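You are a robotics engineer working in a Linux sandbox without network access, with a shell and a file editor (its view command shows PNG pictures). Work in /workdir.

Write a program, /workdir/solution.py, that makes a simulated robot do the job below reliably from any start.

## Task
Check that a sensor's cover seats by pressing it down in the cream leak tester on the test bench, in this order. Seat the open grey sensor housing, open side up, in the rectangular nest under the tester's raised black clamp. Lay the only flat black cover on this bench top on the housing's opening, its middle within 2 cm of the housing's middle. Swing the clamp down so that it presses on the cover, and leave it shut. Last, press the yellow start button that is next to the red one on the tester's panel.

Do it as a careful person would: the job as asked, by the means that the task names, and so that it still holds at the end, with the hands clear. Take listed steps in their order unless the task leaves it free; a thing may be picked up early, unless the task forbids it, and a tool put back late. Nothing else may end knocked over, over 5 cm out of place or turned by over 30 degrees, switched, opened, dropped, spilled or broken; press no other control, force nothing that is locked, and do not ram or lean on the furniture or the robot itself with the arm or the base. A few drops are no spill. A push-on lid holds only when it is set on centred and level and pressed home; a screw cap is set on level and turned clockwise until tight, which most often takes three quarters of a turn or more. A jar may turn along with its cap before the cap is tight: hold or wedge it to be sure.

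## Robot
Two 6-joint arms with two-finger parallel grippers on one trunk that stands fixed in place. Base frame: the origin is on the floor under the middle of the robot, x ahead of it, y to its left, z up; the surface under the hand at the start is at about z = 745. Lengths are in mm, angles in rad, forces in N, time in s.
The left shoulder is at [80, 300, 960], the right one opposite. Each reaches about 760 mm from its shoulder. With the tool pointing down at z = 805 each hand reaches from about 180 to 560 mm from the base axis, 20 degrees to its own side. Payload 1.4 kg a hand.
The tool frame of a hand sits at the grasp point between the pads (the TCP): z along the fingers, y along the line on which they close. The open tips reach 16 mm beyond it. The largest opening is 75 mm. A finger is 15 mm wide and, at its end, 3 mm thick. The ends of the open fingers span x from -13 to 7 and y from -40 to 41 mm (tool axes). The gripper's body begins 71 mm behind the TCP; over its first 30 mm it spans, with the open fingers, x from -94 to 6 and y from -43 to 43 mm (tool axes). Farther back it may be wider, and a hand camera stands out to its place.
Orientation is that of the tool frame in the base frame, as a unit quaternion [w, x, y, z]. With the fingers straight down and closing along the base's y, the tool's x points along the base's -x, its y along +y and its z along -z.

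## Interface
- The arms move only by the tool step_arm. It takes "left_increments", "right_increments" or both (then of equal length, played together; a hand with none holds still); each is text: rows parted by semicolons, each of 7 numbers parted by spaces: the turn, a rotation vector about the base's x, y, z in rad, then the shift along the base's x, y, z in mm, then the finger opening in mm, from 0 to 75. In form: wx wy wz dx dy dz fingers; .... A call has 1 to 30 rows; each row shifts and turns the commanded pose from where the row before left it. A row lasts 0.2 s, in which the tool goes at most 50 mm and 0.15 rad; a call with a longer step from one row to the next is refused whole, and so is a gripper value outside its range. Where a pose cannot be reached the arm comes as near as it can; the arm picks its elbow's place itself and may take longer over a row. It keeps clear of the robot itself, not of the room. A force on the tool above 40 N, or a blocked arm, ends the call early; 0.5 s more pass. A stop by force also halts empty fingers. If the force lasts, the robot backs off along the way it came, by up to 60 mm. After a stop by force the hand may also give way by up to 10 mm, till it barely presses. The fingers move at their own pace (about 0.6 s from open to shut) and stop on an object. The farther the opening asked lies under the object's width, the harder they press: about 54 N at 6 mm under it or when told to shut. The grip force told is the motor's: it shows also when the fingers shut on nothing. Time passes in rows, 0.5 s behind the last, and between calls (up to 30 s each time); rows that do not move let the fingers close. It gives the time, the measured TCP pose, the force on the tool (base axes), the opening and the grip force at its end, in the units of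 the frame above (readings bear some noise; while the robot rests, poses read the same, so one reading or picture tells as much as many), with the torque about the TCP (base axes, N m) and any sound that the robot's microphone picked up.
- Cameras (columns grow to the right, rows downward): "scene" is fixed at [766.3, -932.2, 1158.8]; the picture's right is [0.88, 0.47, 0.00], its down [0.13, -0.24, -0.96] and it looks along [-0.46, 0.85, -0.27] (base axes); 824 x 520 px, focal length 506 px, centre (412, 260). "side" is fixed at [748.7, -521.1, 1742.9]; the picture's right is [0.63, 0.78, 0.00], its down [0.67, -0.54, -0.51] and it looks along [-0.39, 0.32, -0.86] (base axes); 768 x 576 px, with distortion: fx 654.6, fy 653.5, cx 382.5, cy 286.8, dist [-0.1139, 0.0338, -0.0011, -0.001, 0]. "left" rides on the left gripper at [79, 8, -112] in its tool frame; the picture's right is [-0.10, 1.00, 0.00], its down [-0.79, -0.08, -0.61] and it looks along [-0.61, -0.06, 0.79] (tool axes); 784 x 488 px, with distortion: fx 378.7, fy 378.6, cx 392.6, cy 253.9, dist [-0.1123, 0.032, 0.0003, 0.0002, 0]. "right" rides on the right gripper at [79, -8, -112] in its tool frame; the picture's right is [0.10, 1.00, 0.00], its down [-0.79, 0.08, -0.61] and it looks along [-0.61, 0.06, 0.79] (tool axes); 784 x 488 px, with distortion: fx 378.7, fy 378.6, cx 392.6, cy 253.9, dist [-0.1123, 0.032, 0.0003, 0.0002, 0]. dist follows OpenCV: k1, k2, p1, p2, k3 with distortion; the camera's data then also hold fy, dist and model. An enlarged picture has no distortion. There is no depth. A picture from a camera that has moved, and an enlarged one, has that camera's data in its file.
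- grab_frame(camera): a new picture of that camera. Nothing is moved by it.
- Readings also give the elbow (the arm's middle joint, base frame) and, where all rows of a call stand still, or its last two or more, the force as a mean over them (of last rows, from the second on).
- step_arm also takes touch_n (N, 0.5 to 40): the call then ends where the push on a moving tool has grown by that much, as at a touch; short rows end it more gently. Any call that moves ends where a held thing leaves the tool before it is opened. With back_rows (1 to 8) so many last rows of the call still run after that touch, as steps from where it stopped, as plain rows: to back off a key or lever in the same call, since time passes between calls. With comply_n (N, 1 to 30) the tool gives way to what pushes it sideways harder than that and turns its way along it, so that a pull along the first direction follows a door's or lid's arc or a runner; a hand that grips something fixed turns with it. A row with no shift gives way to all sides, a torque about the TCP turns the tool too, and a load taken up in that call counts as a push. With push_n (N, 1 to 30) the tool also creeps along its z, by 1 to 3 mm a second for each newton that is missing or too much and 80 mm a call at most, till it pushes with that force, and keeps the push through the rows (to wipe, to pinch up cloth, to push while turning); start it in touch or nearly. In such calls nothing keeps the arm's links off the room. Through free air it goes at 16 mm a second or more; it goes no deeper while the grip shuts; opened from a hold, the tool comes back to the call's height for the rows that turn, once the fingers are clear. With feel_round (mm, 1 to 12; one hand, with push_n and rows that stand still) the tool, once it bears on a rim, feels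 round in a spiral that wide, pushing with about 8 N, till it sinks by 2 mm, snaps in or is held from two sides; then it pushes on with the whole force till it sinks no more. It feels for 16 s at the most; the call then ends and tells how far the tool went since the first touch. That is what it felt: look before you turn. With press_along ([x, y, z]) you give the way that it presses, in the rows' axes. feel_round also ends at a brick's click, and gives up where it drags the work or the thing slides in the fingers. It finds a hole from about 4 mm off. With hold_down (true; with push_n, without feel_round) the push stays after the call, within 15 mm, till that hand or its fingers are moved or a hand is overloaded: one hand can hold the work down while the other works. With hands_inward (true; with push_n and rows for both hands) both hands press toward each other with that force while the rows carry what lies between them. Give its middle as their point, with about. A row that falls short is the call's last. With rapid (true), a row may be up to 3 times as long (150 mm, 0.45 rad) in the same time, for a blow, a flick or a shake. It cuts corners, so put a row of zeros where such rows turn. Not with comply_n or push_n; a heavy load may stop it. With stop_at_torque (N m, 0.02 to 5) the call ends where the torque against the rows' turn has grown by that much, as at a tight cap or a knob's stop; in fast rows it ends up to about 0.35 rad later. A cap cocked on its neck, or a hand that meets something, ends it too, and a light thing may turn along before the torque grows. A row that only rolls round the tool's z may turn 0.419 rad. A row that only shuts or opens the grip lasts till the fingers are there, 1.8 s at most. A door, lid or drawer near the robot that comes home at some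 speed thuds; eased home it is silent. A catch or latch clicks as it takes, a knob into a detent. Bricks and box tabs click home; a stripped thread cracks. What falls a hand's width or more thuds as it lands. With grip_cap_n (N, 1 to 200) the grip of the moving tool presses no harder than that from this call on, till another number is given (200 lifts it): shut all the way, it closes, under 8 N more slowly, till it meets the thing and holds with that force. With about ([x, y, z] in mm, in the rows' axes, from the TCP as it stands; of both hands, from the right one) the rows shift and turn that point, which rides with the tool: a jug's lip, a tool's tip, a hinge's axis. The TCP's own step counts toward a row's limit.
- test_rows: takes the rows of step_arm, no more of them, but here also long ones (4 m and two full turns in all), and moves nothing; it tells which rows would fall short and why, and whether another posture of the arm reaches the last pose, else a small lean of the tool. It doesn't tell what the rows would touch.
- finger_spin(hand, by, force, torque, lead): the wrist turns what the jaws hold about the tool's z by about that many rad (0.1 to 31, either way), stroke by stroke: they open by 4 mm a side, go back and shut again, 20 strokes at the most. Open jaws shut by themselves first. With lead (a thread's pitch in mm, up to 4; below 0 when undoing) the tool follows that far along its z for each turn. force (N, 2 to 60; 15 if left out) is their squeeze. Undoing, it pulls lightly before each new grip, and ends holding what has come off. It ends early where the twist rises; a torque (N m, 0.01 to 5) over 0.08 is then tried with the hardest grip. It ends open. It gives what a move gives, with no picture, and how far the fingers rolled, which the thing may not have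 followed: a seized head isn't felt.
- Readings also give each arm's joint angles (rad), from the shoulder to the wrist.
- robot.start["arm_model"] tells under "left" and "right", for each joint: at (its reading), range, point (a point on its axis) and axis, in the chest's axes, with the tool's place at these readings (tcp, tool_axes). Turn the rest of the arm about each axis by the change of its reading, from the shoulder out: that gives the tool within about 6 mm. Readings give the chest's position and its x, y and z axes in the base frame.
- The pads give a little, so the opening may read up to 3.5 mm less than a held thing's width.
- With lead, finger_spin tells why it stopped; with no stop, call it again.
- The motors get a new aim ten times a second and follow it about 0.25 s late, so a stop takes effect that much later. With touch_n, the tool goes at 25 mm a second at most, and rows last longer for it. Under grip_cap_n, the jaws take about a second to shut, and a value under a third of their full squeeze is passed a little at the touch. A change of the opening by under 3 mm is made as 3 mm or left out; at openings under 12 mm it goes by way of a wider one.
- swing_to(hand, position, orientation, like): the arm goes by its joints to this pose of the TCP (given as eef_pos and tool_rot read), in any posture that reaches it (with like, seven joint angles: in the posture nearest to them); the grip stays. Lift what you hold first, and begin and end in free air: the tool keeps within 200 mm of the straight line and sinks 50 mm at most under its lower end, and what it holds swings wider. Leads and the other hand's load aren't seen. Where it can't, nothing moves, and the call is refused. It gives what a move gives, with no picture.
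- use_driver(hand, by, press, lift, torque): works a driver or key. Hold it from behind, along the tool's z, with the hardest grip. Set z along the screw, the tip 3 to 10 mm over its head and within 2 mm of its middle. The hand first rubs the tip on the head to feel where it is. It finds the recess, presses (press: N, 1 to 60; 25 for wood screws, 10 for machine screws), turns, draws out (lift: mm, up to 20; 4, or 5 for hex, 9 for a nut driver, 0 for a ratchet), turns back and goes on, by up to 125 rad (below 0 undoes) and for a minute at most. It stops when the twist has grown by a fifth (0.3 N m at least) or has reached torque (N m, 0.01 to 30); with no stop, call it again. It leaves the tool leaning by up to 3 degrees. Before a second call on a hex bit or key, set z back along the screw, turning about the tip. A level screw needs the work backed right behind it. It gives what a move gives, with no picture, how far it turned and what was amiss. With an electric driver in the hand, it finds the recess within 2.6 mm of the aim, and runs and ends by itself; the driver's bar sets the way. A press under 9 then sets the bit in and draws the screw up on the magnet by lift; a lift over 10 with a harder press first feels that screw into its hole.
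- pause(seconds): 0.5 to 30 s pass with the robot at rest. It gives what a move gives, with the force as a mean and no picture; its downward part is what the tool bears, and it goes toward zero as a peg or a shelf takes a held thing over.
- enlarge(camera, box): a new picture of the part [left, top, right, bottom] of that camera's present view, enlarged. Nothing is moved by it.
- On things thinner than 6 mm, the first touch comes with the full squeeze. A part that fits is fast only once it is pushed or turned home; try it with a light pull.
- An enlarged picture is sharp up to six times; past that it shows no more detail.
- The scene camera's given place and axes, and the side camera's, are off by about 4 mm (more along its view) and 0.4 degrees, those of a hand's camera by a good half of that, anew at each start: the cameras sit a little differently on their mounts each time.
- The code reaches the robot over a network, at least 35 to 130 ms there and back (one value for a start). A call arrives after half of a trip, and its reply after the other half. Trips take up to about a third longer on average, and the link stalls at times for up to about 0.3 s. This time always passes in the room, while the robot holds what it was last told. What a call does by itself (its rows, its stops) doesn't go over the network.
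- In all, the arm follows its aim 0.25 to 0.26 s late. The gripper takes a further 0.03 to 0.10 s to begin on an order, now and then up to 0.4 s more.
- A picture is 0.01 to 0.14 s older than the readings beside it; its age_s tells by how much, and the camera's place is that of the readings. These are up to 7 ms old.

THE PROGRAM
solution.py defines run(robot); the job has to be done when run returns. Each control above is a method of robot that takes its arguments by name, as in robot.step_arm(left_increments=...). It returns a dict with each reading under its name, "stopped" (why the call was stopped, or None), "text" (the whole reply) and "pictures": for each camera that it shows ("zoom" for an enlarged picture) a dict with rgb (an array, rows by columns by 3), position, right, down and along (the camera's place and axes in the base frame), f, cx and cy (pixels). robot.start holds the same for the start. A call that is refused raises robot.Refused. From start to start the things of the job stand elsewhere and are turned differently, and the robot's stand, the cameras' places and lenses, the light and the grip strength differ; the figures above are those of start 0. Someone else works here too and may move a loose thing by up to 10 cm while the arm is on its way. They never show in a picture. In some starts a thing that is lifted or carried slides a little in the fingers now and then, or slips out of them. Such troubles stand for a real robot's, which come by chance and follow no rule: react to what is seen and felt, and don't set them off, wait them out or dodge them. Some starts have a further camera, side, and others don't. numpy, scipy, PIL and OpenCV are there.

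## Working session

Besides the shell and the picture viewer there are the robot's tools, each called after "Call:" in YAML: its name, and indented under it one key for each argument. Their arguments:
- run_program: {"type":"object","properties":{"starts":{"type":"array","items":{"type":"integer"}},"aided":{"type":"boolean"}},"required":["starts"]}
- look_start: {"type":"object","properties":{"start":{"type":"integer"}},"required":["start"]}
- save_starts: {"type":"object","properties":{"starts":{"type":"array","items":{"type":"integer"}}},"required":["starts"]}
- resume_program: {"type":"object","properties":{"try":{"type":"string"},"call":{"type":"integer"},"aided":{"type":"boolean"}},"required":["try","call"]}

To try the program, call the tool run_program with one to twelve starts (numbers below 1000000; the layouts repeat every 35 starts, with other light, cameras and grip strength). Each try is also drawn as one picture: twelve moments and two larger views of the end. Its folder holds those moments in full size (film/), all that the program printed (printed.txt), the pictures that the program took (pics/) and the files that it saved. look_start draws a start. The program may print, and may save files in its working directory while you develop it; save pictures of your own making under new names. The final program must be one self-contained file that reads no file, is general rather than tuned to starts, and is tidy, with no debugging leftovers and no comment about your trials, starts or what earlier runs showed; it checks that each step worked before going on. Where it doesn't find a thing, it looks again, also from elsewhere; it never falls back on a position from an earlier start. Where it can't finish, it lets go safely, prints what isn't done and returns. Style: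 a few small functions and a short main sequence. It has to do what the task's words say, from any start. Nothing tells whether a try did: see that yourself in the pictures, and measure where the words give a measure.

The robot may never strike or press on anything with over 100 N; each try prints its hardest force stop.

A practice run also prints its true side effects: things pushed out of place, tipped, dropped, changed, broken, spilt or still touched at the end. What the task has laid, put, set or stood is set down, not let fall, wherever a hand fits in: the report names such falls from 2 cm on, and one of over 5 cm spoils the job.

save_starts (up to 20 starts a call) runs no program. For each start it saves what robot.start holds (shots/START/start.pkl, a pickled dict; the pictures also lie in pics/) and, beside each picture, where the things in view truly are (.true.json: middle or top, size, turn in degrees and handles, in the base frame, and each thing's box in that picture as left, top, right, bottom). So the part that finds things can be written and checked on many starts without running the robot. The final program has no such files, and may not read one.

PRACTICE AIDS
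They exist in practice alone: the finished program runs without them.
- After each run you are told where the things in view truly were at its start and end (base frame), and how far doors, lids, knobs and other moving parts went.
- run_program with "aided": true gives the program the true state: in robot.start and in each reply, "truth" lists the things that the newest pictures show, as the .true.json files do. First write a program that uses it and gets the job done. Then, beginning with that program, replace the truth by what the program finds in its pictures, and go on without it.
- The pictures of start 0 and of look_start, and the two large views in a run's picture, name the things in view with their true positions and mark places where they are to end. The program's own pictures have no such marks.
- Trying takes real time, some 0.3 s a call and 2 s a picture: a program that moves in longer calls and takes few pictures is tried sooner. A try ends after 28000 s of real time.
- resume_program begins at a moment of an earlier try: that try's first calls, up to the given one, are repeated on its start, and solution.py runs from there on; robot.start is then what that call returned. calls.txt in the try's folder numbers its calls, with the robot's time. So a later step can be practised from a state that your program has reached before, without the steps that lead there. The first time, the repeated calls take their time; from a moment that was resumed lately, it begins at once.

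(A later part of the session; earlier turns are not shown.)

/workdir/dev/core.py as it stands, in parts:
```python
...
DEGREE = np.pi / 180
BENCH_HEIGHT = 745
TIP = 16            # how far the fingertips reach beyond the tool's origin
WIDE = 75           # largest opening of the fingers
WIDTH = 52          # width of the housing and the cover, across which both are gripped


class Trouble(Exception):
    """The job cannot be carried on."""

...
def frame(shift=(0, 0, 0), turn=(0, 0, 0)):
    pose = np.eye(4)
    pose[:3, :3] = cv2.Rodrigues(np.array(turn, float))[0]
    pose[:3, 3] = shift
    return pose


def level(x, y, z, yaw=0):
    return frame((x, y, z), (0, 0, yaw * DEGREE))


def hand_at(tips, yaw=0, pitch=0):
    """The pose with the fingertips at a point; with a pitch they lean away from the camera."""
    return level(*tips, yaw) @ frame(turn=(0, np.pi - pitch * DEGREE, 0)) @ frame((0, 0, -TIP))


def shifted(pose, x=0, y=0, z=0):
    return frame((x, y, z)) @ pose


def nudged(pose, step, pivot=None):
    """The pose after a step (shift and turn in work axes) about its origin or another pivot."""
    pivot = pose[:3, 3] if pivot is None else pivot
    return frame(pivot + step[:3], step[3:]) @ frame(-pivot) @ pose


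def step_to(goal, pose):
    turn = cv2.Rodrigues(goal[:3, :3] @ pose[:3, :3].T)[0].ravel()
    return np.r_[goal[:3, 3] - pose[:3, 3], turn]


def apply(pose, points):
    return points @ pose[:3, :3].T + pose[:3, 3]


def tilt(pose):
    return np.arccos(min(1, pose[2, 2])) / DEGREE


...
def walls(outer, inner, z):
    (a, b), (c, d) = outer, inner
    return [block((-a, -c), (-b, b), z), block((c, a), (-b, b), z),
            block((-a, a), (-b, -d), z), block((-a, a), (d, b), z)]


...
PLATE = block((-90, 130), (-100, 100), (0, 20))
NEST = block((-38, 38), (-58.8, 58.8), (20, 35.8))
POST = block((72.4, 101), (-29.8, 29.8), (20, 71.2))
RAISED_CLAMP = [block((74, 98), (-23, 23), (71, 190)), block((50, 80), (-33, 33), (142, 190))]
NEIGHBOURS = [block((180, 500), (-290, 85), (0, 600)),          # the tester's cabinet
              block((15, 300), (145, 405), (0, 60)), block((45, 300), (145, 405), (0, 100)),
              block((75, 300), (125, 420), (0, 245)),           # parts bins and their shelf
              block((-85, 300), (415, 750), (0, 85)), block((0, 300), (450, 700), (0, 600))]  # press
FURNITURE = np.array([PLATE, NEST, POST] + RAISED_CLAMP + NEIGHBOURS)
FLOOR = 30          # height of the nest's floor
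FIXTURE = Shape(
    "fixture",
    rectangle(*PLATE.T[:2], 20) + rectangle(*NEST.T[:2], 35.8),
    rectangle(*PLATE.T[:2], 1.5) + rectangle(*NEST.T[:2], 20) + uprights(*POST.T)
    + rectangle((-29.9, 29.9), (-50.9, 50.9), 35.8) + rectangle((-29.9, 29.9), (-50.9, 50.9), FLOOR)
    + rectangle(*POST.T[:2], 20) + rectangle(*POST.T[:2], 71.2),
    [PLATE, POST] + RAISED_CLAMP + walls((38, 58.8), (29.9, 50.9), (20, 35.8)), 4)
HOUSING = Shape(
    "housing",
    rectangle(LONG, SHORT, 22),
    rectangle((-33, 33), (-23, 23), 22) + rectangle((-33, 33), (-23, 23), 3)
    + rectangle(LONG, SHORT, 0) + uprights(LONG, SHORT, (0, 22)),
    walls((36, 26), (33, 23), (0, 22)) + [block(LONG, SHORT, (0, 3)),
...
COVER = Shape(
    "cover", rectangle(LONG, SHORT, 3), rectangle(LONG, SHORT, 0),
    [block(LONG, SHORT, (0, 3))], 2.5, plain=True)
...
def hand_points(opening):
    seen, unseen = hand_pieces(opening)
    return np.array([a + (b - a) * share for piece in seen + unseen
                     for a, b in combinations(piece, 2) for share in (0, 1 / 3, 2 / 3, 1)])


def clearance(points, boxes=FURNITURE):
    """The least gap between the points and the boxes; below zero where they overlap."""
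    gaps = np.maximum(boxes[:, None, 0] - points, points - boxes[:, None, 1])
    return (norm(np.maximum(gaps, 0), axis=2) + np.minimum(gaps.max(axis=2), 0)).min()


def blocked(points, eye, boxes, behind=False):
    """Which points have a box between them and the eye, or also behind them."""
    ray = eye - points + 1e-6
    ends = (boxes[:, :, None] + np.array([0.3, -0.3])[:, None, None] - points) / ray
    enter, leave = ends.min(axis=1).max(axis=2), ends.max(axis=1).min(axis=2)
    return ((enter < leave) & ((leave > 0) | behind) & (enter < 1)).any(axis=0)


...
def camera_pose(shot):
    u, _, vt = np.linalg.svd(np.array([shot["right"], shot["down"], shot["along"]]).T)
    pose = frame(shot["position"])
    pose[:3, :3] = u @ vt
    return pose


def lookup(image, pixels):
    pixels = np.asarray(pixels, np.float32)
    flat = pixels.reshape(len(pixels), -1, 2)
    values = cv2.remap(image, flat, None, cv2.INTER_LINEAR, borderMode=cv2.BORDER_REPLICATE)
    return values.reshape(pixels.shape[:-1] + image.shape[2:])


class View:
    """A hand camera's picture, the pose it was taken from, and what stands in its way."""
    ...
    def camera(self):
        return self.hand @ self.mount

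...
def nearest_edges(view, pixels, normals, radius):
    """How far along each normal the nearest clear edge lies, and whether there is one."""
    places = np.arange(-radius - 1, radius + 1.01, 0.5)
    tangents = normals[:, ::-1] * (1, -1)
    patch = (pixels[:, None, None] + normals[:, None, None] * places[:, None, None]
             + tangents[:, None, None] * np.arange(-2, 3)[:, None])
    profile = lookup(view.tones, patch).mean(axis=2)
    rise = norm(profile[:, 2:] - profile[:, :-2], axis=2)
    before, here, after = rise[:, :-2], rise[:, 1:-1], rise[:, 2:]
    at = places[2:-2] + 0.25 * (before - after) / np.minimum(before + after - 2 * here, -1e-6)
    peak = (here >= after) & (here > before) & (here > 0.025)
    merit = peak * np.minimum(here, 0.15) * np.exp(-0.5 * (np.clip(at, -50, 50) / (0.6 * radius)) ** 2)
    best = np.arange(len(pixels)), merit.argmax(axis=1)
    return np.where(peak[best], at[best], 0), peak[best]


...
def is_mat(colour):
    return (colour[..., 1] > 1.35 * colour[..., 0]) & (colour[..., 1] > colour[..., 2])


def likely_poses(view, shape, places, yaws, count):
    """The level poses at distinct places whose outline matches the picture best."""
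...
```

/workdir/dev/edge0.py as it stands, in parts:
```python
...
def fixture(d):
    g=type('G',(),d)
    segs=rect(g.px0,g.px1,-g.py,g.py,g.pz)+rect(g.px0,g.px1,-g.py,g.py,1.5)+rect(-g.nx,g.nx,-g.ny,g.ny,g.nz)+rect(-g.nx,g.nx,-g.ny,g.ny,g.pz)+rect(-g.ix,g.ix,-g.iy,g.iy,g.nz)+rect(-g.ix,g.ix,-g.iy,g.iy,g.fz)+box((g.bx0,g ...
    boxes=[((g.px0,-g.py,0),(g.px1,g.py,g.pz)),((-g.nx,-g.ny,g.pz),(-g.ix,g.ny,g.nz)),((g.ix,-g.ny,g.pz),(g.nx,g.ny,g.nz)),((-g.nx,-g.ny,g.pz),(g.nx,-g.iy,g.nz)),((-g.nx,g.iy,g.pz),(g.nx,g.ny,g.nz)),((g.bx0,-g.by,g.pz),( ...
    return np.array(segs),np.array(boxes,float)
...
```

View /workdir/dev/m1.png

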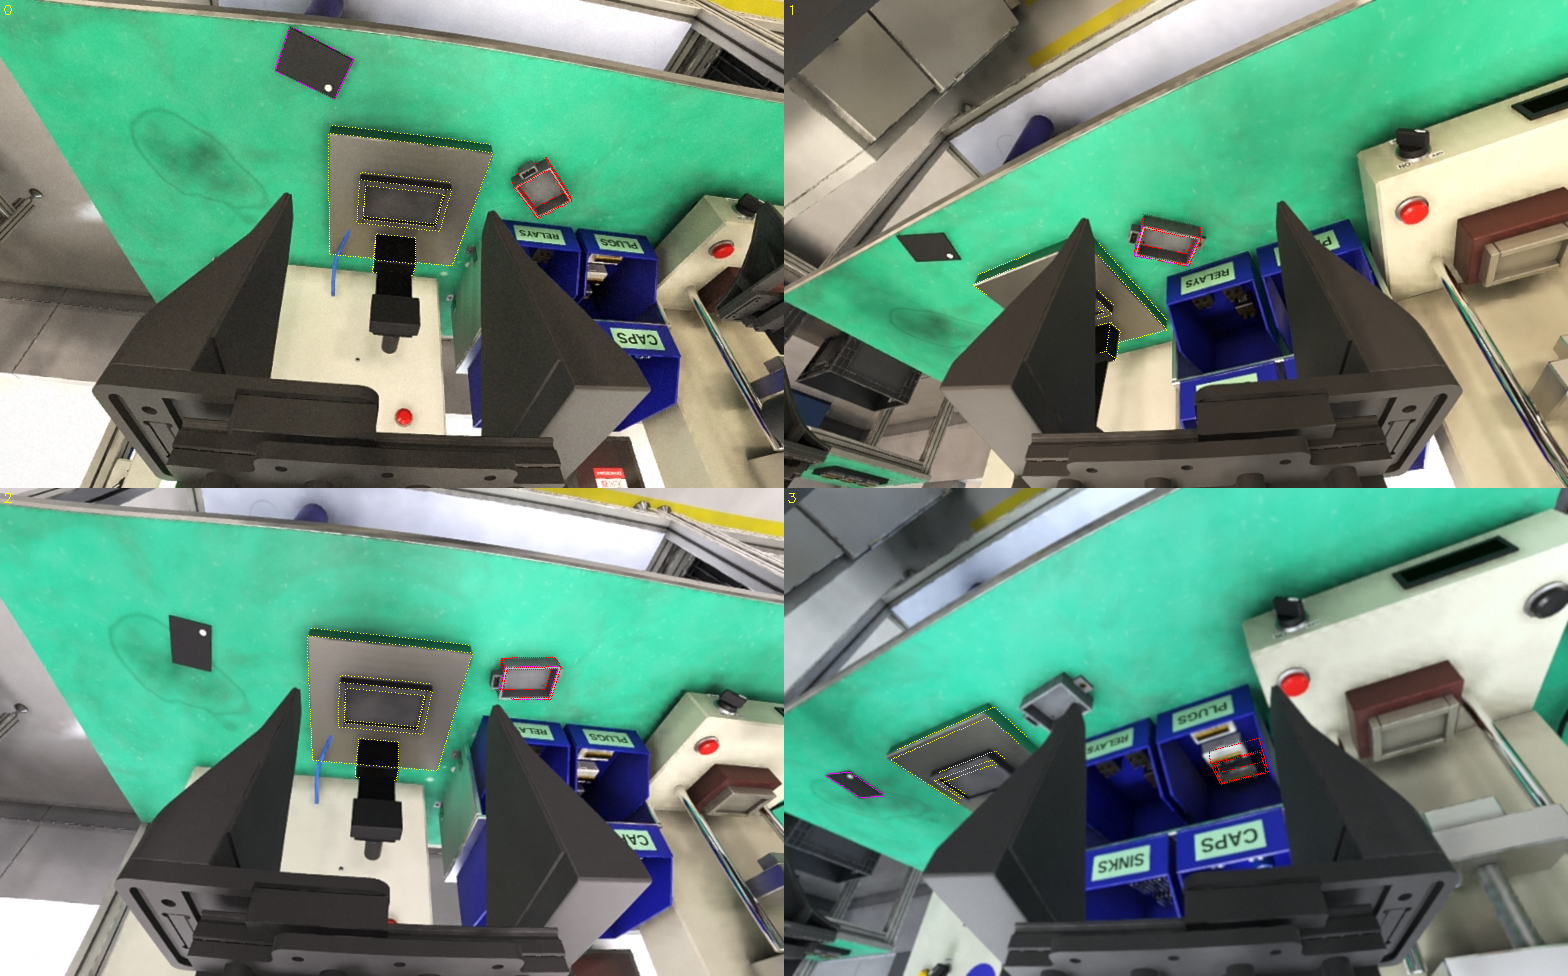

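```bash
cd /workdir && python3 - <<'E'
s=open('dev/core.py').read()
s=s.replace('''    profile = lookup(view.tones, patch).mean(axis=2)
    rise = norm(profile[:, 2:] - profile[:, :-2], axis=2)
''','''    profile = lookup(view.colour, patch).mean(axis=2)
    rise = norm(profile[:, 2:] - profile[:, :-2], axis=2) / norm(profile.mean(axis=1) + 12, axis=1)[:, None]
''')
s=s.replace("[PLATE, POST] + RAISED_CLAMP + walls(","[PLATE, POST] + RAISED_CLAMP + NEIGHBOURS + walls(")
s+='''

def top_spread(view, pose, height):
    """How unevenly bright a part's top is, and how bright it is beside the mat."""
    spots = np.array(list(product(range(-32, 33, 4), range(-22, 23, 4), [height])), float)
    pixels = view.pixels(apply(pose, spots))
    tones = lookup(view.tones, pixels)[lookup(view.free, pixels) > 0.9, 0]
    if len(tones) < len(spots) / 3:
        return np.inf, np.inf
    mat = view.tones[..., 0][is_mat(view.colour) & (view.free > 0)]
    low, middle, high = np.percentile(tones, (8, 50, 92))
    return high - low, middle - np.percentile(mat, 75) if len(mat) > 500 else -1


def match(view, part, guess, loose=False, span=9):
    """The part's pose near a guess and the quality of the match, which is 0 for anything else."""
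    height, lean = (10, 10) if loose else (4, 2)
    doubt = np.diag([15, 15, height, lean * DEGREE, lean * DEGREE, 10 * DEGREE]) ** 2
    step, _, quality = fit(view, part, guess, doubt, span)
    pose = nudged(guess, step)
    spread, brightness = top_spread(view, pose, part.height)
    looks_black = spread < 0.3 and brightness < -0.35
    return pose, quality * (looks_black == part.plain)


def support(x, y):
    """The height of what lies under points of the bench."""
    def over(box):
        return (box[0, 0] < x) & (x < box[1, 0]) & (box[0, 1] < y) & (y < box[1, 1])
    return np.select([over(NEST), over(PLATE)], [FLOOR + 3, PLATE[1, 2]], 0)


def is_near_fixture(pose):
    return clearance(pose[None, :3, 3], PLATE[None]) < 50


def spot(view, part, guess, span=9):
    """The part's pose if the picture shows it near the guess, else None."""
    pose, quality = match(view, part, guess, is_near_fixture(guess), span)
    return pose if quality > GOOD_MATCH else None


def find(view, part):
    """The part's pose wherever on the bench the picture shows it, else None."""
    x, y = np.array(list(product(range(-215, 160, 4), range(-480, 440, 4))), float).T
    places = np.c_[x, y, support(x, y)]
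    places = places[~blocked(places + (0, 0, part.height), view.camera[:3, 3], FURNITURE[2:])]
    found = [match(view, part, guess, is_near_fixture(guess), 4.5)
             for guess in likely_poses(view, part, places, range(0, 180, 6), 8)]
    pose, quality = max(found, key=lambda result: result[1], default=(None, 0))
    return pose if quality > GOOD_MATCH else None


# ------------------------------------------------------------------------------------ arms

FRICTION = np.array([0.15, 0.5, 0.4, 0.2, 0.25, 0.25]) * DEGREE   # by which each joint trails
LIMIT_MARGIN = np.array([3, 3, 12, 3, 3, 3]) * DEGREE
PLAY = np.diag([2.5, 2.5, 2.5, 0.6 * DEGREE, 0.6 * DEGREE, 0.6 * DEGREE]) ** 2


class Arm:
    """One arm: where its hand truly is, and how to bring it to a pose in the work frame."""

    def __init__(self, robot, side):
        model = robot.start["arm_model"][side]
        chest = np.array(robot.start["chest position"])
        self.robot, self.side, self.reply = robot, side, robot.start
        self.real = [i for i, (low, high) in enumerate(model["range"]) if high > low]
        self.zero, limits, points, axes = (np.array(model[key], float)[self.real]
                                           for key in ("at", "range", "point", "axis"))
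        self.limits, self.points, self.axes = limits.T, points + chest, axes / norm(axes, axis=1)[:, None]
        self.tool = frame(model["tcp"] + chest, cv2.Rodrigues(np.array(model["tool_axes"]).T)[0])
        self.stand = frame((0, 0, -BENCH_HEIGHT))           # the base frame in the work frame
        self.offsets, self.play = np.zeros(6), np.zeros(6)  # lasting and passing reading errors
        self.home = self.joints
        self.command, slope = self.chain(self.joints)
        self.mount = inv(self.command) @ camera_pose(robot.start["pictures"][side])
        self.sag, self.way = np.zeros(6), np.zeros(6)
        self.opening, self.load, self.held = WIDE, None, None
        self.doubt = np.diag([0.0] * 6 + [12, 12, 4, 2 * DEGREE]) ** 2
        self.doubt[:6, :6] = inv(np.eye(6) / (3 * DEGREE) ** 2 + slope[:3].T @ slope[:3] / 5 ** 2)

    def reading(self, name):
        return self.reply[f"{self.side}_{name}"]

    @property
    def joints(self):
        return np.array(self.reading("joint angles"))[self.real]

    @property
    def pose(self):
        return self.locate(self.joints)[0]

    def chain(self, joints, link=np.eye(4)):
        """The hand's pose at these joint angles, and how it changes with each of them."""
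        points, axes = [], []
        for point, axis, angle in zip(self.points, self.axes, joints - self.zero):
            points.append(apply(link, point))
            axes.append(link[:3, :3] @ axis)
            hinge = frame(turn=axis * angle)
            hinge[:3, 3] = point - hinge[:3, :3] @ point
            link = link @ hinge
        pose = link @ self.tool
        return pose, np.c_[np.cross(axes, pose[:3, 3] - points), axes].T

    def locate(self, joints):
        pose, slope = self.chain(joints + self.offsets, self.stand)
        return nudged(pose, self.play), slope

    def bearing(self, pose):
        """The direction from the shoulder to the hand, and the hand's yaw beside it."""
        x, y = (pose[:3, 3] - apply(self.stand, self.points[0]))[:2]
        direction, yaw = np.arctan2(y, x), np.arctan2(-pose[0, 1], pose[1, 1])
        return direction, (yaw - direction + np.pi) % (2 * np.pi) - np.pi

    def solve(self, goal, joints=None):
        """The joint angles that come nearest to a pose, and by how far they miss it."""
        if joints is None:
            direction, yaw = self.bearing(goal)
            joints = np.r_[direction, self.zero[1:5], -yaw]
        low, high = self.limits[0] + LIMIT_MARGIN, self.limits[1] - LIMIT_MARGIN
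        scale, joints = np.array([1, 1, 1, 150, 150, 150]), np.clip(joints, low, high)
        for _ in range(25):
            pose, slope = self.locate(joints)
            error, slope = step_to(goal, pose) * scale, slope * scale[:, None]
            pull = slope.T @ error
            slope[:, ((joints <= low) & (pull < 0)) | ((joints >= high) & (pull > 0))] = 0
            change = np.linalg.solve(slope.T @ slope + 25 * np.eye(6), slope.T @ error)
            joints = np.clip(joints + change / max(1, abs(change).max() / 0.4), low, high)
            if abs(change).max() < 3e-4:
                break
        return joints, norm(error)

    def between(self, start, goal, pace):
        """Poses along a straight line; the hand turns the way round that its wrist allows."""
        turn = sum(self.bearing(goal)) - sum(self.bearing(start))
        rest = step_to(nudged(goal, np.r_[np.zeros(5), -turn]), start)
        count = int(max(norm(rest[:3]), 250 * np.hypot(turn, norm(rest[3:]))) / pace) + 1
        return [nudged(nudged(start, rest * share), np.r_[np.zeros(5), turn * share])
                for share in np.arange(1, count + 1) / count]

    def send(self, aims, **options):
        """Command these poses of the base frame in turn. False if the robot stopped early."""
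        rows = []
        for aim in aims:
            step = step_to(aim, self.command)
            count = int(max(norm(step[:3]) / 45, norm(step[3:]) / 0.14)) + 1
            row = np.r_[step[3:] / count, step[:3] / count, self.opening]
            rows += [" ".join(f"{value:.5f}" for value in row)] * count
            self.command = aim
        for first in range(0, len(rows), 30):
            options[self.side + "_increments"] = "; ".join(rows[first:first + 30])
            self.reply = self.robot.step_arm(**options)
            if self.reply["stopped"]:
                self.command, self.sag, self.way = self.chain(self.joints)[0], np.zeros(6), np.zeros(6)
                return False
        return True

    def move(self, *path, pace=30, **options):
        """Follow a path, leading each joint by its friction and by what it sagged last time."""
        joints, start, aims = self.joints, self.pose, []
        for goal in path:
            for pose in self.between(start, goal, pace):
                joints, last = self.solve(pose, joints)[0], joints
                self.way = np.where(abs(joints - last) > 0.1 * DEGREE, np.sign(joints - last), self.way)
                aims.append(self.chain(np.clip(joints + self.sag + self.way * FRICTION, *self.limits))[0])
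            start = goal
        done = self.send(aims, **options)
        if done:
            self.sag = self.sag + joints - self.joints
        return done

    def settle(self, goal, within=1.0, tries=5, pace=12):
        """Move to a pose and correct until the readings agree with it."""
        for _ in range(tries):
            if norm(step_to(goal, self.pose) * (1, 1, 1, 60, 60, 60)) < within:
                break
            if not self.move(goal, pace=pace):
                return False
        return True

    def grip(self, opening):
        self.opening = opening
        return self.send([self.command] * 3)

    def snapshot(self):
        shot = self.robot.grab_frame(camera=self.side)["pictures"][self.side]
        return View(shot, self.pose, self.mount, self.reading("gripper_width"))

    def calibrate(self, view):
        """Correct the arm's model by where the picture shows the fixture, if it does."""
        pose, slope = self.chain(self.joints + self.offsets, self.stand)
        slope = np.c_[slope, np.eye(6)[:, :3], np.r_[-pose[1, 3], pose[0, 3], 0, 0, 0, 1]]
        doubt = slope @ self.doubt @ slope.T + PLAY
        span = 7.5 if doubt[0, 0] < 25 else 15
        step, left, quality = fit(view, FIXTURE, np.eye(4), doubt, span, pose[:3, 3])
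        if quality < GOOD_MATCH:
            return False
        view.hand = inv(nudged(np.eye(4), step, pose[:3, 3])) @ view.hand
        gain = self.doubt @ slope.T @ inv(doubt)
        change = gain @ step_to(view.hand, pose)
        self.doubt -= gain @ (doubt - left) @ gain.T
        self.offsets = self.offsets + change[:6]
        self.stand = frame(change[6:9], (0, 0, change[9])) @ self.stand
        self.play = step_to(view.hand, self.chain(self.joints + self.offsets, self.stand)[0])
        return True

    def look(self, *blockers):
        view = self.snapshot()
        view.blockers = [(FIXTURE, np.eye(4)), *blockers]
        if self.load:
            view.blockers.append((self.load, view.hand @ self.held))
        view.calibrated = self.calibrate(view)
        return view

    def travel(self, goal):
        """Go to a pose, drawing back from the furniture on the way as far as it needs."""
        start, points = self.pose, hand_points(self.opening)
        if self.load:
            points = np.r_[points, apply(self.held, self.load.outline[:, 0])]

        def cost(path):
            legs = zip([start] + path, path)
            poses = [pose for leg in legs for pose in self.between(*leg, 20)]
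            return sum(1 + max(0, 20 - clearance(apply(pose, points))) ** 2 / 20 for pose in poses)

        paths = [[shifted(start, x=-a)] * (a > 0) + [shifted(goal, x=-b)] * (b > 0) + [goal]
                 for a, b in product((0, 45, 90), repeat=2)]
        return self.move(*min(paths, key=cost))

    def rest(self):
        """Withdraw to a little above and behind where the hand began."""
        place = shifted(self.locate(self.home)[0], x=-30, z=40)
        if norm(step_to(place, self.pose)[:3]) > 75:
            self.travel(place)


# ------------------------------------------------------------------------------------ planning

def grips(part):
    """Ways to hold a part across its width: their cost and the hand's pose in the part's frame."""
    for pitch, yaw in product((0, 10, -10, 20, 30), (0, 180)):
        depth = (0 if part.plain else 10) + 7 * abs(np.sin(pitch * DEGREE))
        yield abs(pitch) * (2 if part.plain else 1), hand_at((0, 0, depth), yaw, pitch)


def effort(arm, pose, opening):
    """How awkward a pose is: near the joints' limits or the furniture, or out of reach."""
    joints, miss = arm.solve(pose)
    if miss > 1:
        return np.inf
    room = np.minimum(joints - arm.limits[0], arm.limits[1] - joints) - LIMIT_MARGIN
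    gap = clearance(apply(pose, hand_points(opening)), FURNITURE[3 * is_near_fixture(pose):])
    return max(0, 15 - room.min() / DEGREE) + max(0, 15 - gap) + 10 * max(0, -gap)


def cheapest(options):
    return min(options, key=lambda option: option[0], default=(np.inf,))


def transfer(arm, pose, goal, ways):
    """The best way for an arm to take a part from a pose to a goal, either way round."""
    options = []
    for cost, grip in ways:
        cost += effort(arm, pose @ grip, WIDE)
        if cost < np.inf:
            options += [(cost + effort(arm, end @ grip, WIDTH), arm, grip, end)
                        for end in (goal, goal @ level(0, 0, 0, 180))]
    return cheapest(options)


def relay(arms, part, pose, goal):
    """The best way to set a part down at a free place from which the right arm can finish."""
    takes = sorted(((cost + effort(arm, pose @ grip, WIDE), arm, grip)
                    for arm in arms for cost, grip in grips(part)), key=lambda take: take[0])[:3]
    options = []
    for x, y, yaw in product((-145, -110), range(0, 300, 35), range(0, 180, 20)):
        place = level(x, -y if part.plain else y, 0, yaw)
        outline = apply(place, part.outline[:, 0] * (1.35, 1.6, 0))
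        if clearance(outline) < 12 or outline[:, 0].min() < BENCH_FRONT:
            continue
        onward = transfer(arms[0], place, goal, list(grips(part))[:2])[0]
        onward += norm(place[:2, 3] - pose[:2, 3]) / 40
        options += [(onward + cost + effort(arm, end @ grip, WIDE), arm, grip, end)
                    for cost, arm, grip in takes if onward + cost < np.inf
                    for end in (place, place @ level(0, 0, 0, 180))]
    return cheapest(options)


def plan(arms, part, pose, goal):
    """The arm, the grip and the place for the next move of a part toward its goal."""
    best = transfer(arms[0], pose, goal, grips(part))
    if best[0] > 35:
        cost, *way = relay(arms, part, pose, goal)
        best = cheapest([best, (cost + 20, *way)])
    if best[0] == np.inf:
        raise Trouble(f"the {part.name} is out of reach")
    return best[1:]


# ------------------------------------------------------------------------------------ steps

def find_fixture(right, left):
    """Set up the work frame. Returns the picture that shows the fixture."""
    places = np.array(list(product(range(380, 700, 6), range(-500, 250, 6), [0])), float)
    for x, y, z in ((300, -150, 270), (320, -200, 200), (300, -330, 270), (300, 0, 250)):
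        right.move(hand_at((x, y, z), pitch=12))
        view = right.snapshot()
        doubt = np.diag([15, 15, 6, 3 * DEGREE, 3 * DEGREE, 4 * DEGREE]) ** 2
        fits = [(fit(view, FIXTURE, guess, doubt, 9, view.hand[:3, 3]), guess)
                for guess in likely_poses(view, FIXTURE, places, np.arange(-15, 16, 2.5), 4)]
        (step, _, quality), guess = max(fits, key=lambda f: f[0][2], default=((0, 0, 0), None))
        if quality < GOOD_MATCH:
            continue
        base = right.stand
        right.stand = inv(guess) @ base
        view.hand, view.blockers = right.pose, [(FIXTURE, np.eye(4))]
        if right.calibrate(view):
            left.stand = right.stand
            return view
        right.stand = base
    raise Trouble("the tester's nest is not to be seen")


def search(arms, part, view, blockers):
    """Find a part, in a picture at hand or else from lookouts above the bench."""
    pose = find(view, part)
    right, left = arms
    lookouts = [(right, -230, -60, 270), (left, -230, 260, 270), (right, -230, -260, 270),
                (right, -170, 30, 170), (right, -270, -100, 170), (left, -270, 220, 170),
                (left, -170, 260, 200), (right, -130, -260, 200)]
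    while pose is None and lookouts:
        arm, *tips = lookouts.pop(0)
        (left if arm is right else right).rest()
        arm.travel(hand_at(tips, pitch=12))
        pose = find(arm.look(*blockers), part)
    if pose is None:
        raise Trouble(f"the {part.name} is not to be seen")
    return pose


def stand_off(arm, pose):
    """Poses that lead up from the given one, first back from anything that overhangs it."""
    points = hand_points(arm.opening)
    for back in (0, 30, 60, 90):
        low, high = shifted(pose, x=-back), shifted(pose, x=-back, z=55)
        if clearance(apply(high, points)) > 12:
            break
    return low, high


def in_hand(arm, view):
    """Measure how the part lies in the fingers. False if it is no longer there."""
    if not WIDTH - 6 < arm.reading("gripper_width") < WIDTH + 4:
        return False
    for span in (6, 18):
        pose, quality = match(view, arm.load, view.hand @ arm.held, True, span)
        if quality > GOOD_MATCH:
            arm.held = inv(view.hand) @ pose
            break
    return True


def take(arm, part, pose, grip, blockers):
    """Grip a part, looking at it again at each stage of the way down."""
    def above():
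        return shifted(pose @ grip, z=part.height + 10 - apply(grip, np.array([0, 0, TIP]))[2])

    arm.opening = WIDE
    low, high = stand_off(arm, above())
    arm.travel(high)
    pose = spot(arm.look(*blockers), part, pose, 15)
    if pose is None:
        return False
    arm.move(stand_off(arm, above())[0], above(), pace=20)
    pose = spot(arm.look(*blockers), part, pose)
    if pose is None or not arm.settle(above(), 2):
        return False
    arm.settle(shifted(pose @ grip, z=-3 * part.plain), 1.5, 3, pace=8)
    if spot(arm.look(*blockers), part, pose) is None:
        return False
    arm.grip(WIDTH - 12)
    arm.load, arm.held = part, inv(grip)
    arm.sag = np.zeros(6)
    arm.move(shifted(arm.pose, z=15), pace=8)
    return in_hand(arm, arm.look(*blockers))


def steer(arm, goal, within, blockers):
    """Bring the held part to a pose by sight. False if it was lost or would not get there."""
    for _ in range(5):
        arm.settle(goal @ inv(arm.held), 0.9, 3, pace=8)
        view = arm.look(*blockers)
        if not in_hand(arm, view):
            return False
        error = step_to(goal, view.hand @ arm.held) * (1, 1, 0.6, 20, 20, 50)
        if norm(error) < within:
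            return True
    return norm(error) < 2 * within


def put(arm, goal, blockers):
    """Carry the held part low over the bench to a goal and set it down there."""
    def hand(pose, height):
        return shifted(pose, z=height - pose[2, 3]) @ inv(arm.held)

    on_fixture = goal[2, 3] > 0
    entry, hover = shifted(goal, x=-75 * on_fixture), max(goal[2, 3], NEST[1, 2] * on_fixture) + 7
    arm.move(hand(arm.pose @ arm.held, max(CARRY_HEIGHT, (arm.pose @ arm.held)[2, 3])), pace=15)
    if not (arm.travel(hand(entry, CARRY_HEIGHT)) and in_hand(arm, arm.look(*blockers))):
        return False
    arm.settle(hand(entry, hover + 5), 2.5)
    arm.move(hand(goal, hover + 5), pace=15)
    within = 1.5 if on_fixture else 6
    return (steer(arm, shifted(goal, z=hover - goal[2, 3]), within, blockers)
            and steer(arm, shifted(goal, z=-0.5 if on_fixture else -4), 1.3 * within, blockers))


def let_go(arm):
    """Open the fingers a little, lift them over the part and draw them back."""
    depth = arm.load.height + 8 - apply(inv(arm.held), np.array([0, 0, TIP]))[2] if arm.load else 15
    if arm.load:
        arm.grip(WIDTH + 8)
    arm.load, arm.sag = None, np.zeros(6)
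    clear = shifted(arm.pose, z=depth)
    arm.settle(clear, 2, 3, pace=6)
    arm.move(*stand_off(arm, clear), pace=15)


def lies_at(pose, goal):
    """Whether a part lies flat at its goal, either way round."""
    away = pose[:3, 3] - goal[:3, 3]
    return (norm(away[:2]) < 6 and abs(away[2]) < 3 and tilt(pose) < 3.5
            and abs(pose[:3, 0] @ goal[:3, 1]) < np.sin(8 * DEGREE))


def bring(arms, part, goal, view, blockers):
    """Move a part to its goal, taking it up again as often as it needs. Returns where it lies."""
    for _ in range(8):
        pose = spot(view, part, goal)
        if pose is None:
            pose = search(arms, part, view, blockers)
        if lies_at(pose, goal):
            return pose
        arm, grip, place = plan(arms, part, pose, goal)
        arms[arm is arms[0]].rest()
        if take(arm, part, pose, grip, blockers):
            put(arm, place, blockers)
        let_go(arm)
        arm.grip(WIDE)
        view = arm.look(*blockers)
    raise Trouble(f"the {part.name} would not stay in its place")


def run(robot):
    arms = right, left = Arm(robot, "right"), Arm(robot, "left")
    try:
        overview = find_fixture(right, left)
        housing = bring(arms, HOUSING, level(0, 0, FLOOR, 90), overview, [])
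        bring(arms, COVER, housing @ level(0, 0, HOUSING.height), overview, [(HOUSING, housing)])
    except (Trouble, robot.Refused) as trouble:
        print("Not done:", trouble)
'''
s=s.replace('''which both are gripped
''','''which both are gripped
BENCH_FRONT = -195
CARRY_HEIGHT = 46
GOOD_MATCH = 0.68   # share of a shape's edges that a picture has to show
''')
open('dev/core.py','w').write(s)
E
cat > dev/debug.py <<'E'


# ---- development logging (not part of the final program)
import pickle as _pk, sys as _sys, time as _time, traceback as _tb
np.set_printoptions(precision=1, suppress=True, linewidth=200)
_LOG = []; _OUT = []; _VIEWS = []
def _p(*a): _OUT.append(' '.join(str(x) for x in a))
def _d(T):
    if T is None: return 'None'
    return '(%.1f %.1f %.1f | yaw %.1f tilt %.1f)' % (*T[:3, 3], np.degrees(np.arctan2(-T[0, 1], T[1, 1])), np.degrees(np.arccos(min(1, abs(T[2, 2])))))
def _short(x):
    if isinstance(x, np.ndarray) and x.shape == (4, 4): return _d(x)
    if isinstance(x, Shape): return x.name
    if isinstance(x, Arm): return x.side
    if isinstance(x, View): return 'v%d' % getattr(x, 'n', -1)
    if isinstance(x, (tuple, list)): return '[' + ', '.join(_short(y) for y in x) + ']'
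    if isinstance(x, (float, np.floating)): return '%.2f' % x
    return str(x)
def _wrap(name, enter=False):
    if name not in globals(): return
    f = globals()[name]
    def g(*a, **k):
        if enter: _p('>>', name, *[_short(x) for x in a])
        t = _time.time(); r = f(*a, **k)
        _p('<<' if enter else '  ', name, *([] if enter else [_short(x) for x in a]), '->', _short(r), '%.1fs' % (_time.time() - t) if _time.time() - t > 1.5 else ''); return r
    globals()[name] = g
for _n in ('take', 'put', 'steer', 'let_go', 'bring', 'search', 'shut_clamp', 'press_start', 'sweep_clamp'): _wrap(_n, True)
for _n in ('plan', 'find', 'lies_at', 'clamp_angle', 'start_button'): _wrap(_n)
_match = match
def match(view, part, guess, *a, **k):
    r = _match(view, part, guess, *a, **k)
    if hasattr(view, 'rec'): view.rec['match'].append((part.name, guess, r[0], r[1], a, _sys._getframe(1).f_code.co_name))
    if _sys._getframe(1).f_code.co_name in ('spot', 'in_hand'):
        _p('    match', part.name, _d(r[0]), 'q %.2f' % r[1], 'top %.2f %.2f' % top_spread(view, r[0], part.height), 'in tool', (inv(view.hand) @ r[0])[:3, 3])
    return r
_snap = Arm.snapshot
def _snapshot(self):
    v = _snap(self); v.n = len(_VIEWS) + 1
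    v.rec = dict(n=v.n, side=self.side, shot=dict(v.shot), hand0=v.hand.copy(), hand=v.hand.copy(), mount=self.mount, w=self.reading('gripper_width'), joints=self.joints, match=[], by=_sys._getframe(2).f_code.co_name, truth=_LAST.get('truth'), blockers=[])
    _VIEWS.append(v.rec); return v
Arm.snapshot = _snapshot
_cal = Arm.calibrate
_fit = fit; _Q = [0]
def fit(*a, **k):
    r = _fit(*a, **k); _Q[0] = r[2]; return r
def _calibrate(self, view):
    h = view.hand.copy(); r = _cal(self, view); s = step_to(view.hand, h)
    view.rec.update(hand=view.hand.copy(), hand0=h, ok=r, q=_Q[0], blockers=[(b.name, p) for b, p in view.blockers])
    _p('  look v%d' % view.n, self.side, _d(view.hand), 'fix q %.2f' % _Q[0], *(('corr', s[:3], s[3:] / DEGREE, 'play', self.play[:3], 'off', self.offsets / DEGREE) if r else ()))
    return r
Arm.calibrate = _calibrate
_move = Arm.move
def _mv(self, *path, **k):
    r = _move(self, *path, **k); e = step_to(path[-1], self.pose)
    _p('     move', self.side[0], len(path), _d(path[-1]), 'err', e[:3], '%.1f' % (norm(e[3:]) / DEGREE), 'F', np.round(self.reading('ft_force')), 'w', self.reading('gripper_width'), 't', self.reply['clock'])
    return r
Arm.move = _mv
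_LAST = {}
class _Robot:
    def __init__(s, r): s.r = r; s.start = r.start; s.Refused = r.Refused; s.n = 0
    def __getattr__(s, name):
        f = getattr(s.r, name)
        def g(**k):
            r = f(**k); s.n += 1
            if 'truth' in r: _LAST['truth'] = r['truth']
            heard = [l for l in r['text'].split('\n') if 'heard' in l]
            if r.get('stopped') or heard: _p('  !! call', s.n, r.get('stopped'), heard)
            _LOG.append((name, k, {a: b for a, b in r.items() if a != 'pictures'})); return r
        return g
_run = run
def run(robot):
    try: _run(_Robot(robot))
    except Exception: _p(_tb.format_exc()); print(_tb.format_exc()[-600:])
    open('trace.txt', 'w').write('\n'.join(_OUT) + '\n')
    for v in _VIEWS: v['shot']['rgb'] = cv2.imencode('.png', v['shot']['rgb'])[1]
    _pk.dump(dict(views=_VIEWS, calls=_LOG, start={k: v for k, v in robot.start.items() if k != 'pictures'}), open('log.pkl', 'wb'))
E
cat > dev/build.sh <<'E'
#!/bin/sh
cd /workdir && cat dev/core.py dev/debug.py > solution.py && python3 -c "import solution"
E
chmod +x dev/build.sh; dev/build.sh
cat > dev/tplan.py <<'E'
import sys,pickle,time,json,glob; sys.path.insert(0,'.')
import solution as S
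from solution import *
from solution import _d
for s in range(35):
    st=pickle.load(open(f'shots/{s}/start.pkl','rb')); T={t['name']:t for f in glob.glob(f'shots/{s}/pics/*.true.json') for t in json.load(open(f))['things']}
    r=type('R',(),dict(start=st)); N=np.array([*T['leak tester nest']['top'][:2],745]); arms=Arm(r,'right'),Arm(r,'left')
    for a in arms: a.stand=frame(-N)
    out=[]
    for name,part,goal in (('sensor housing',HOUSING,level(0,0,30,90)),('cover',COVER,level(0,0,52,90))):
        pose=level(*(np.array(T[name]['centre'])-N)[:2],0,T[name]['yaw']); t=time.time()
        for k in range(3):
            arm,grip,place=plan(arms,part,pose,goal); h=pose@grip; e=place@grip
            out.append('%s %s p%.0f e%.0f/%.0f yaw%.0f>%.0f%s'%(name[0],arm.side[0],np.degrees(np.arcsin(-grip[2,0]*-1)),effort(arm,h,75),effort(arm,e,52),np.degrees(np.arctan2(-h[0,1],h[1,1])),np.degrees(np.arctan2(-e[0,1],e[1,1])),'' if place[2,3] else '@%d,%d'%tuple(place[:2,3])))
            pose=place
            if place[2,3]>0: break
        out.append('%.0fs'%(time.time()-t))
    print(s,' | '.join(out))
E
timeout 550 python3 dev/tplan.py
```

```text
0 s r p-0 e1/10 yaw99>-90 | 0s | c r p-0 e0/12 yaw-12>-90 | 0s
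1 s r p-0 e0/10 yaw95>-90 | 0s | c r p-0 e0/12 yaw-62>-90 | 0s
2 s l p-0 e7/0 yaw85>-40@-110,245 | s r p-0 e0/10 yaw140>90 | 1s | c r p-0 e0/13 yaw-84>90 | 0s
3 s l p-10 e1/0 yaw29>-80@-110,175 | s r p-0 e0/12 yaw100>-90 | 1s | c r p-0 e0/14 yaw-1>-90 | 0s
4 s r p-0 e0/10 yaw24>-90 | 0s | c r p-0 e0/12 yaw-22>-90 | 0s
5 s l p-0 e0/0 yaw80>-60@-110,210 | s r p-0 e0/12 yaw-60>-90 | 1s | c r p-0 e0/14 yaw28>-90 | 0s
6 s r p-0 e0/12 yaw91>-90 | 0s | c r p-0 e0/14 yaw14>-90 | 0s
7 s l p-0 e8/0 yaw-38>-60@-110,210 | s r p-0 e0/12 yaw-60>-90 | 1s | c r p-0 e0/14 yaw52>-90 | 0s
8 s r p-30 e0/26 yaw48>90 | 1s | c r p-0 e0/20 yaw68>-90 | 0s
9 s r p-10 e0/10 yaw61>90 | 0s | c r p-0 e0/14 yaw-15>-90 | 0s
10 s r p-0 e0/10 yaw-43>90 | 0s | c r p-0 e0/13 yaw13>90 | 0s
11 s r p10 e15/10 yaw173>90 | 0s | c r p-0 e0/12 yaw68>-90 | 0s
12 s l p-0 e0/0 yaw29>-60@-110,175 | s r p-0 e1/18 yaw-60>-90 | 1s | c r p-0 e0/20 yaw42>-90 | 0s
13 s r p-0 e15/18 yaw162>-90 | 0s | c r p-0 e0/20 yaw23>-90 | 0s
14 s l p-0 e0/0 yaw-78>-80@-145,210 | s r p-0 e0/12 yaw100>-90 | 1s | c r p-0 e6/14 yaw47>-90 | 0s
15 s l p-10 e2/0 yaw46>-60@-110,175 | s r p-0 e1/18 yaw-60>-90 | 1s | c r p-0 e0/20 yaw53>-90 | 0s
16 s r p10 e13/10 yaw173>-90 | 0s | c r p-0 e0/14 yaw7>-90 | 0s
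17 s r p-0 e0/12 yaw14>-90 | 0s | c r p-0 e0/14 yaw-49>-90 | 0s
18 s l p-0 e0/0 yaw30>-40@-110,245 | s r p-0 e0/10 yaw140>90 | 1s | c r p-0 e0/13 yaw59>90 | 0s
19 s l p-0 e0/0 yaw-27>-60@-110,175 | s r p-0 e1/18 yaw-60>-90 | 1s | c r p-0 e0/20 yaw-97>-90 | 0s
20 s r p-0 e0/10 yaw-38>90 | 0s | c r p-0 e0/12 yaw50>-90 | 0s
21 s l p-0 e0/0 yaw-55>-60@-110,175 | s r p-0 e1/18 yaw-60>-90 | 1s | c r p-0 e0/20 yaw56>-90 | 0s
22 s r p-10 e0/10 yaw28>90 | 0s | c r p-0 e0/13 yaw-39>90 | 0s
23 s r p-0 e0/10 yaw20>-90 | 0s | c r p-0 e0/12 yaw-85>-90 | 0s
24 s r p-0 e0/12 yaw89>-90 | 0s | c r p-0 e0/14 yaw49>-90 | 0s
25 s l p-0 e0/0 yaw67>-60@-110,175 | s r p-0 e1/18 yaw-60>-90 | 1s | c r p-0 e0/20 yaw-3>-90 | 0s
26 s l p-0 e1/0 yaw-42>-60@-110,175 | s r p-0 e1/18 yaw-60>-90 | 1s | c r p-0 e0/20 yaw10>-90 | 0s
27 s l p-0 e0/0 yaw22>-0@-145,210 | s r p-0 e0/12 yaw-0>-90 | 1s | c r p-0 e0/14 yaw55>-90 | 0s
28 s r p-0 e0/10 yaw29>90 | 0s | c r p-0 e0/12 yaw-25>-90 | 0s
29 s l p-0 e11/0 yaw-72>-60@-110,210 | s r p-0 e0/12 yaw-60>-90 | 1s | c r p-0 e0/14 yaw-124>-90 | 0s
30 s r p-0 e0/10 yaw124>90 | 0s | c r p-0 e0/12 yaw1>-90 | 0s
31 s r p10 e14/15 yaw-74>-90 | 1s | c r p-0 e0/20 yaw-30>-90 | 0s
32 s r p-10 e0/10 yaw62>90 | 0s | c r p-0 e0/13 yaw-1>90 | 0s
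33 s l p-0 e0/0 yaw35>-60@-110,210 | s r p-0 e0/12 yaw-60>-90 | 1s | c r p-0 e0/14 yaw58>-90 | 0s
34 s r p-0 e15/10 yaw179>90 | 0s | c r p-0 e0/13 yaw-74>90 | 0s
```

```bash
cd /workdir && sed -i 's/, FURNITURE\[3 \* is_near_fixture(pose):\])/)/' dev/core.py && dev/build.sh
```

```text
(no output)
```

Call:
run_program:
  starts: [4]
  aided: true

```text
start 4: the program ran to its end; ended at 126 s after 135 calls; force stops 0; side effects: none; picture: runs/009_start4/film.png
truly, at the start (base frame, mm): sensor housing middle [374.0, -85.0, 756.0], turned -156.0 degrees; leak tester nest top [540.0, -200.0, 775.0], turned -90.0 degrees; cover middle [393.0, -364.0, 746.0], turned -22.0 degrees; leak tester clamp middle [613.0, -200.0, 900.0], turned to 85.0 degrees (shut 0.0, open 85.0); leak tester start button middle [723.0, -235.0, 995.0], slid to -0.0 (shut 0.0, open 5.0); pin press power switch middle [458.0, 265.0, 787.0], turned to 0.0 degrees (shut 0.0, open 90.0); pin press right start button middle [515.0, 250.0, 822.0], slid to -0.0 (shut 0.0, open 5.0); pin press left start button middle [515.0, 470.0, 822.0], slid to -0.0 (shut 0.0, open 5.0); pin press ram middle [594.0, 345.0, 989.0], slid to -0.0 (shut 0.0, open 68.0); connector pin row middle [594.0, 141.0, 774.0], slid to 0.0 (shut 0.0, open 6.0); capacitor middle [636.0, 162.0, 909.0], turned -89.0 degrees; capacitor middle [636.0, 118.0, 909.0], turned -88.0 degrees; capacitor middle [682.0, 162.0, 909.0], turned -88.0 degrees; parts bin middle [649.0, 141.0, 795.0], turned -90.0 degrees; leak tester power switch middle [718.0, -395.0, 990.0], turned to 90.0 degrees (shut 0.0, open 90.0); parts bin middle [705.0, 141.0, 936.0], turned -90.0 degrees
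truly, at the end (base frame, mm): sensor housing middle [538.0, -202.0, 786.0], turned -90.0 degrees; leak tester nest top [540.0, -200.0, 775.0], turned -90.0 degrees; cover middle [393.0, -364.0, 746.0], turned -22.0 degrees; leak tester clamp middle [613.0, -200.0, 900.0], turned to 85.0 degrees (shut 0.0, open 85.0); leak tester start button middle [723.0, -235.0, 995.0], slid to -0.0 (shut 0.0, open 5.0); pin press power switch middle [458.0, 265.0, 787.0], turned to 0.0 degrees (shut 0.0, open 90.0); pin press right start button middle [515.0, 250.0, 822.0], slid to -0.0 (shut 0.0, open 5.0); pin press left start button middle [515.0, 470.0, 822.0], slid to -0.0 (shut 0.0, open 5.0); pin press ram middle [594.0, 345.0, 989.0], slid to -0.0 (shut 0.0, open 68.0); capacitor middle [636.0, 162.0, 909.0], turned -89.0 degrees; capacitor middle [636.0, 118.0, 909.0], turned -88.0 degrees; capacitor middle [682.0, 162.0, 909.0], turned -88.0 degrees; parts bin middle [649.0, 141.0, 795.0], turned -90.0 degrees; parts bin middle [705.0, 141.0, 936.0], turned -90.0 degrees; relay middle [600.0, 32.0, 765.0], turned -92.0 degrees; leak tester power switch middle [718.0, -395.0, 990.0], turned to 90.0 degrees (shut 0.0, open 90.0)
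truly, parts that move: leak tester clamp turns from 0 (shut) to 85 (open) degrees: 85 at the start, 85 to 85 on the way, 85 at the end; leak tester start button slides from 0 (shut) to 5 (open) mm: -0 at the start, -0 to -0 on the way, -0 at the end; pin press power switch turns from 0 (shut) to 90 (open) degrees: 0 at the start, 0 to 0 on the way, 0 at the end; pin press right start button slides from 0 (shut) to 5 (open) mm: -0 at the start, -0 to -0 on the way, -0 at the end; pin press left start button slides from 0 (shut) to 5 (open) mm: -0 at the start, -0 to -0 on the way, -0 at the end; pin press ram slides from 0 (shut) to 68 (open) mm: -0 at the start, -0 to -0 on the way, -0 at the end; connector pin row slides from 0 (shut) to 6 (open) mm: 0 at the start, 0 to 0 on the way, 0 at the end; leak tester power switch turns from 0 (shut) to 90 (open) degrees: 90 at the start, 90 to 90 on the way, 90 at the end
Not done: the cover would not stay in its place
```

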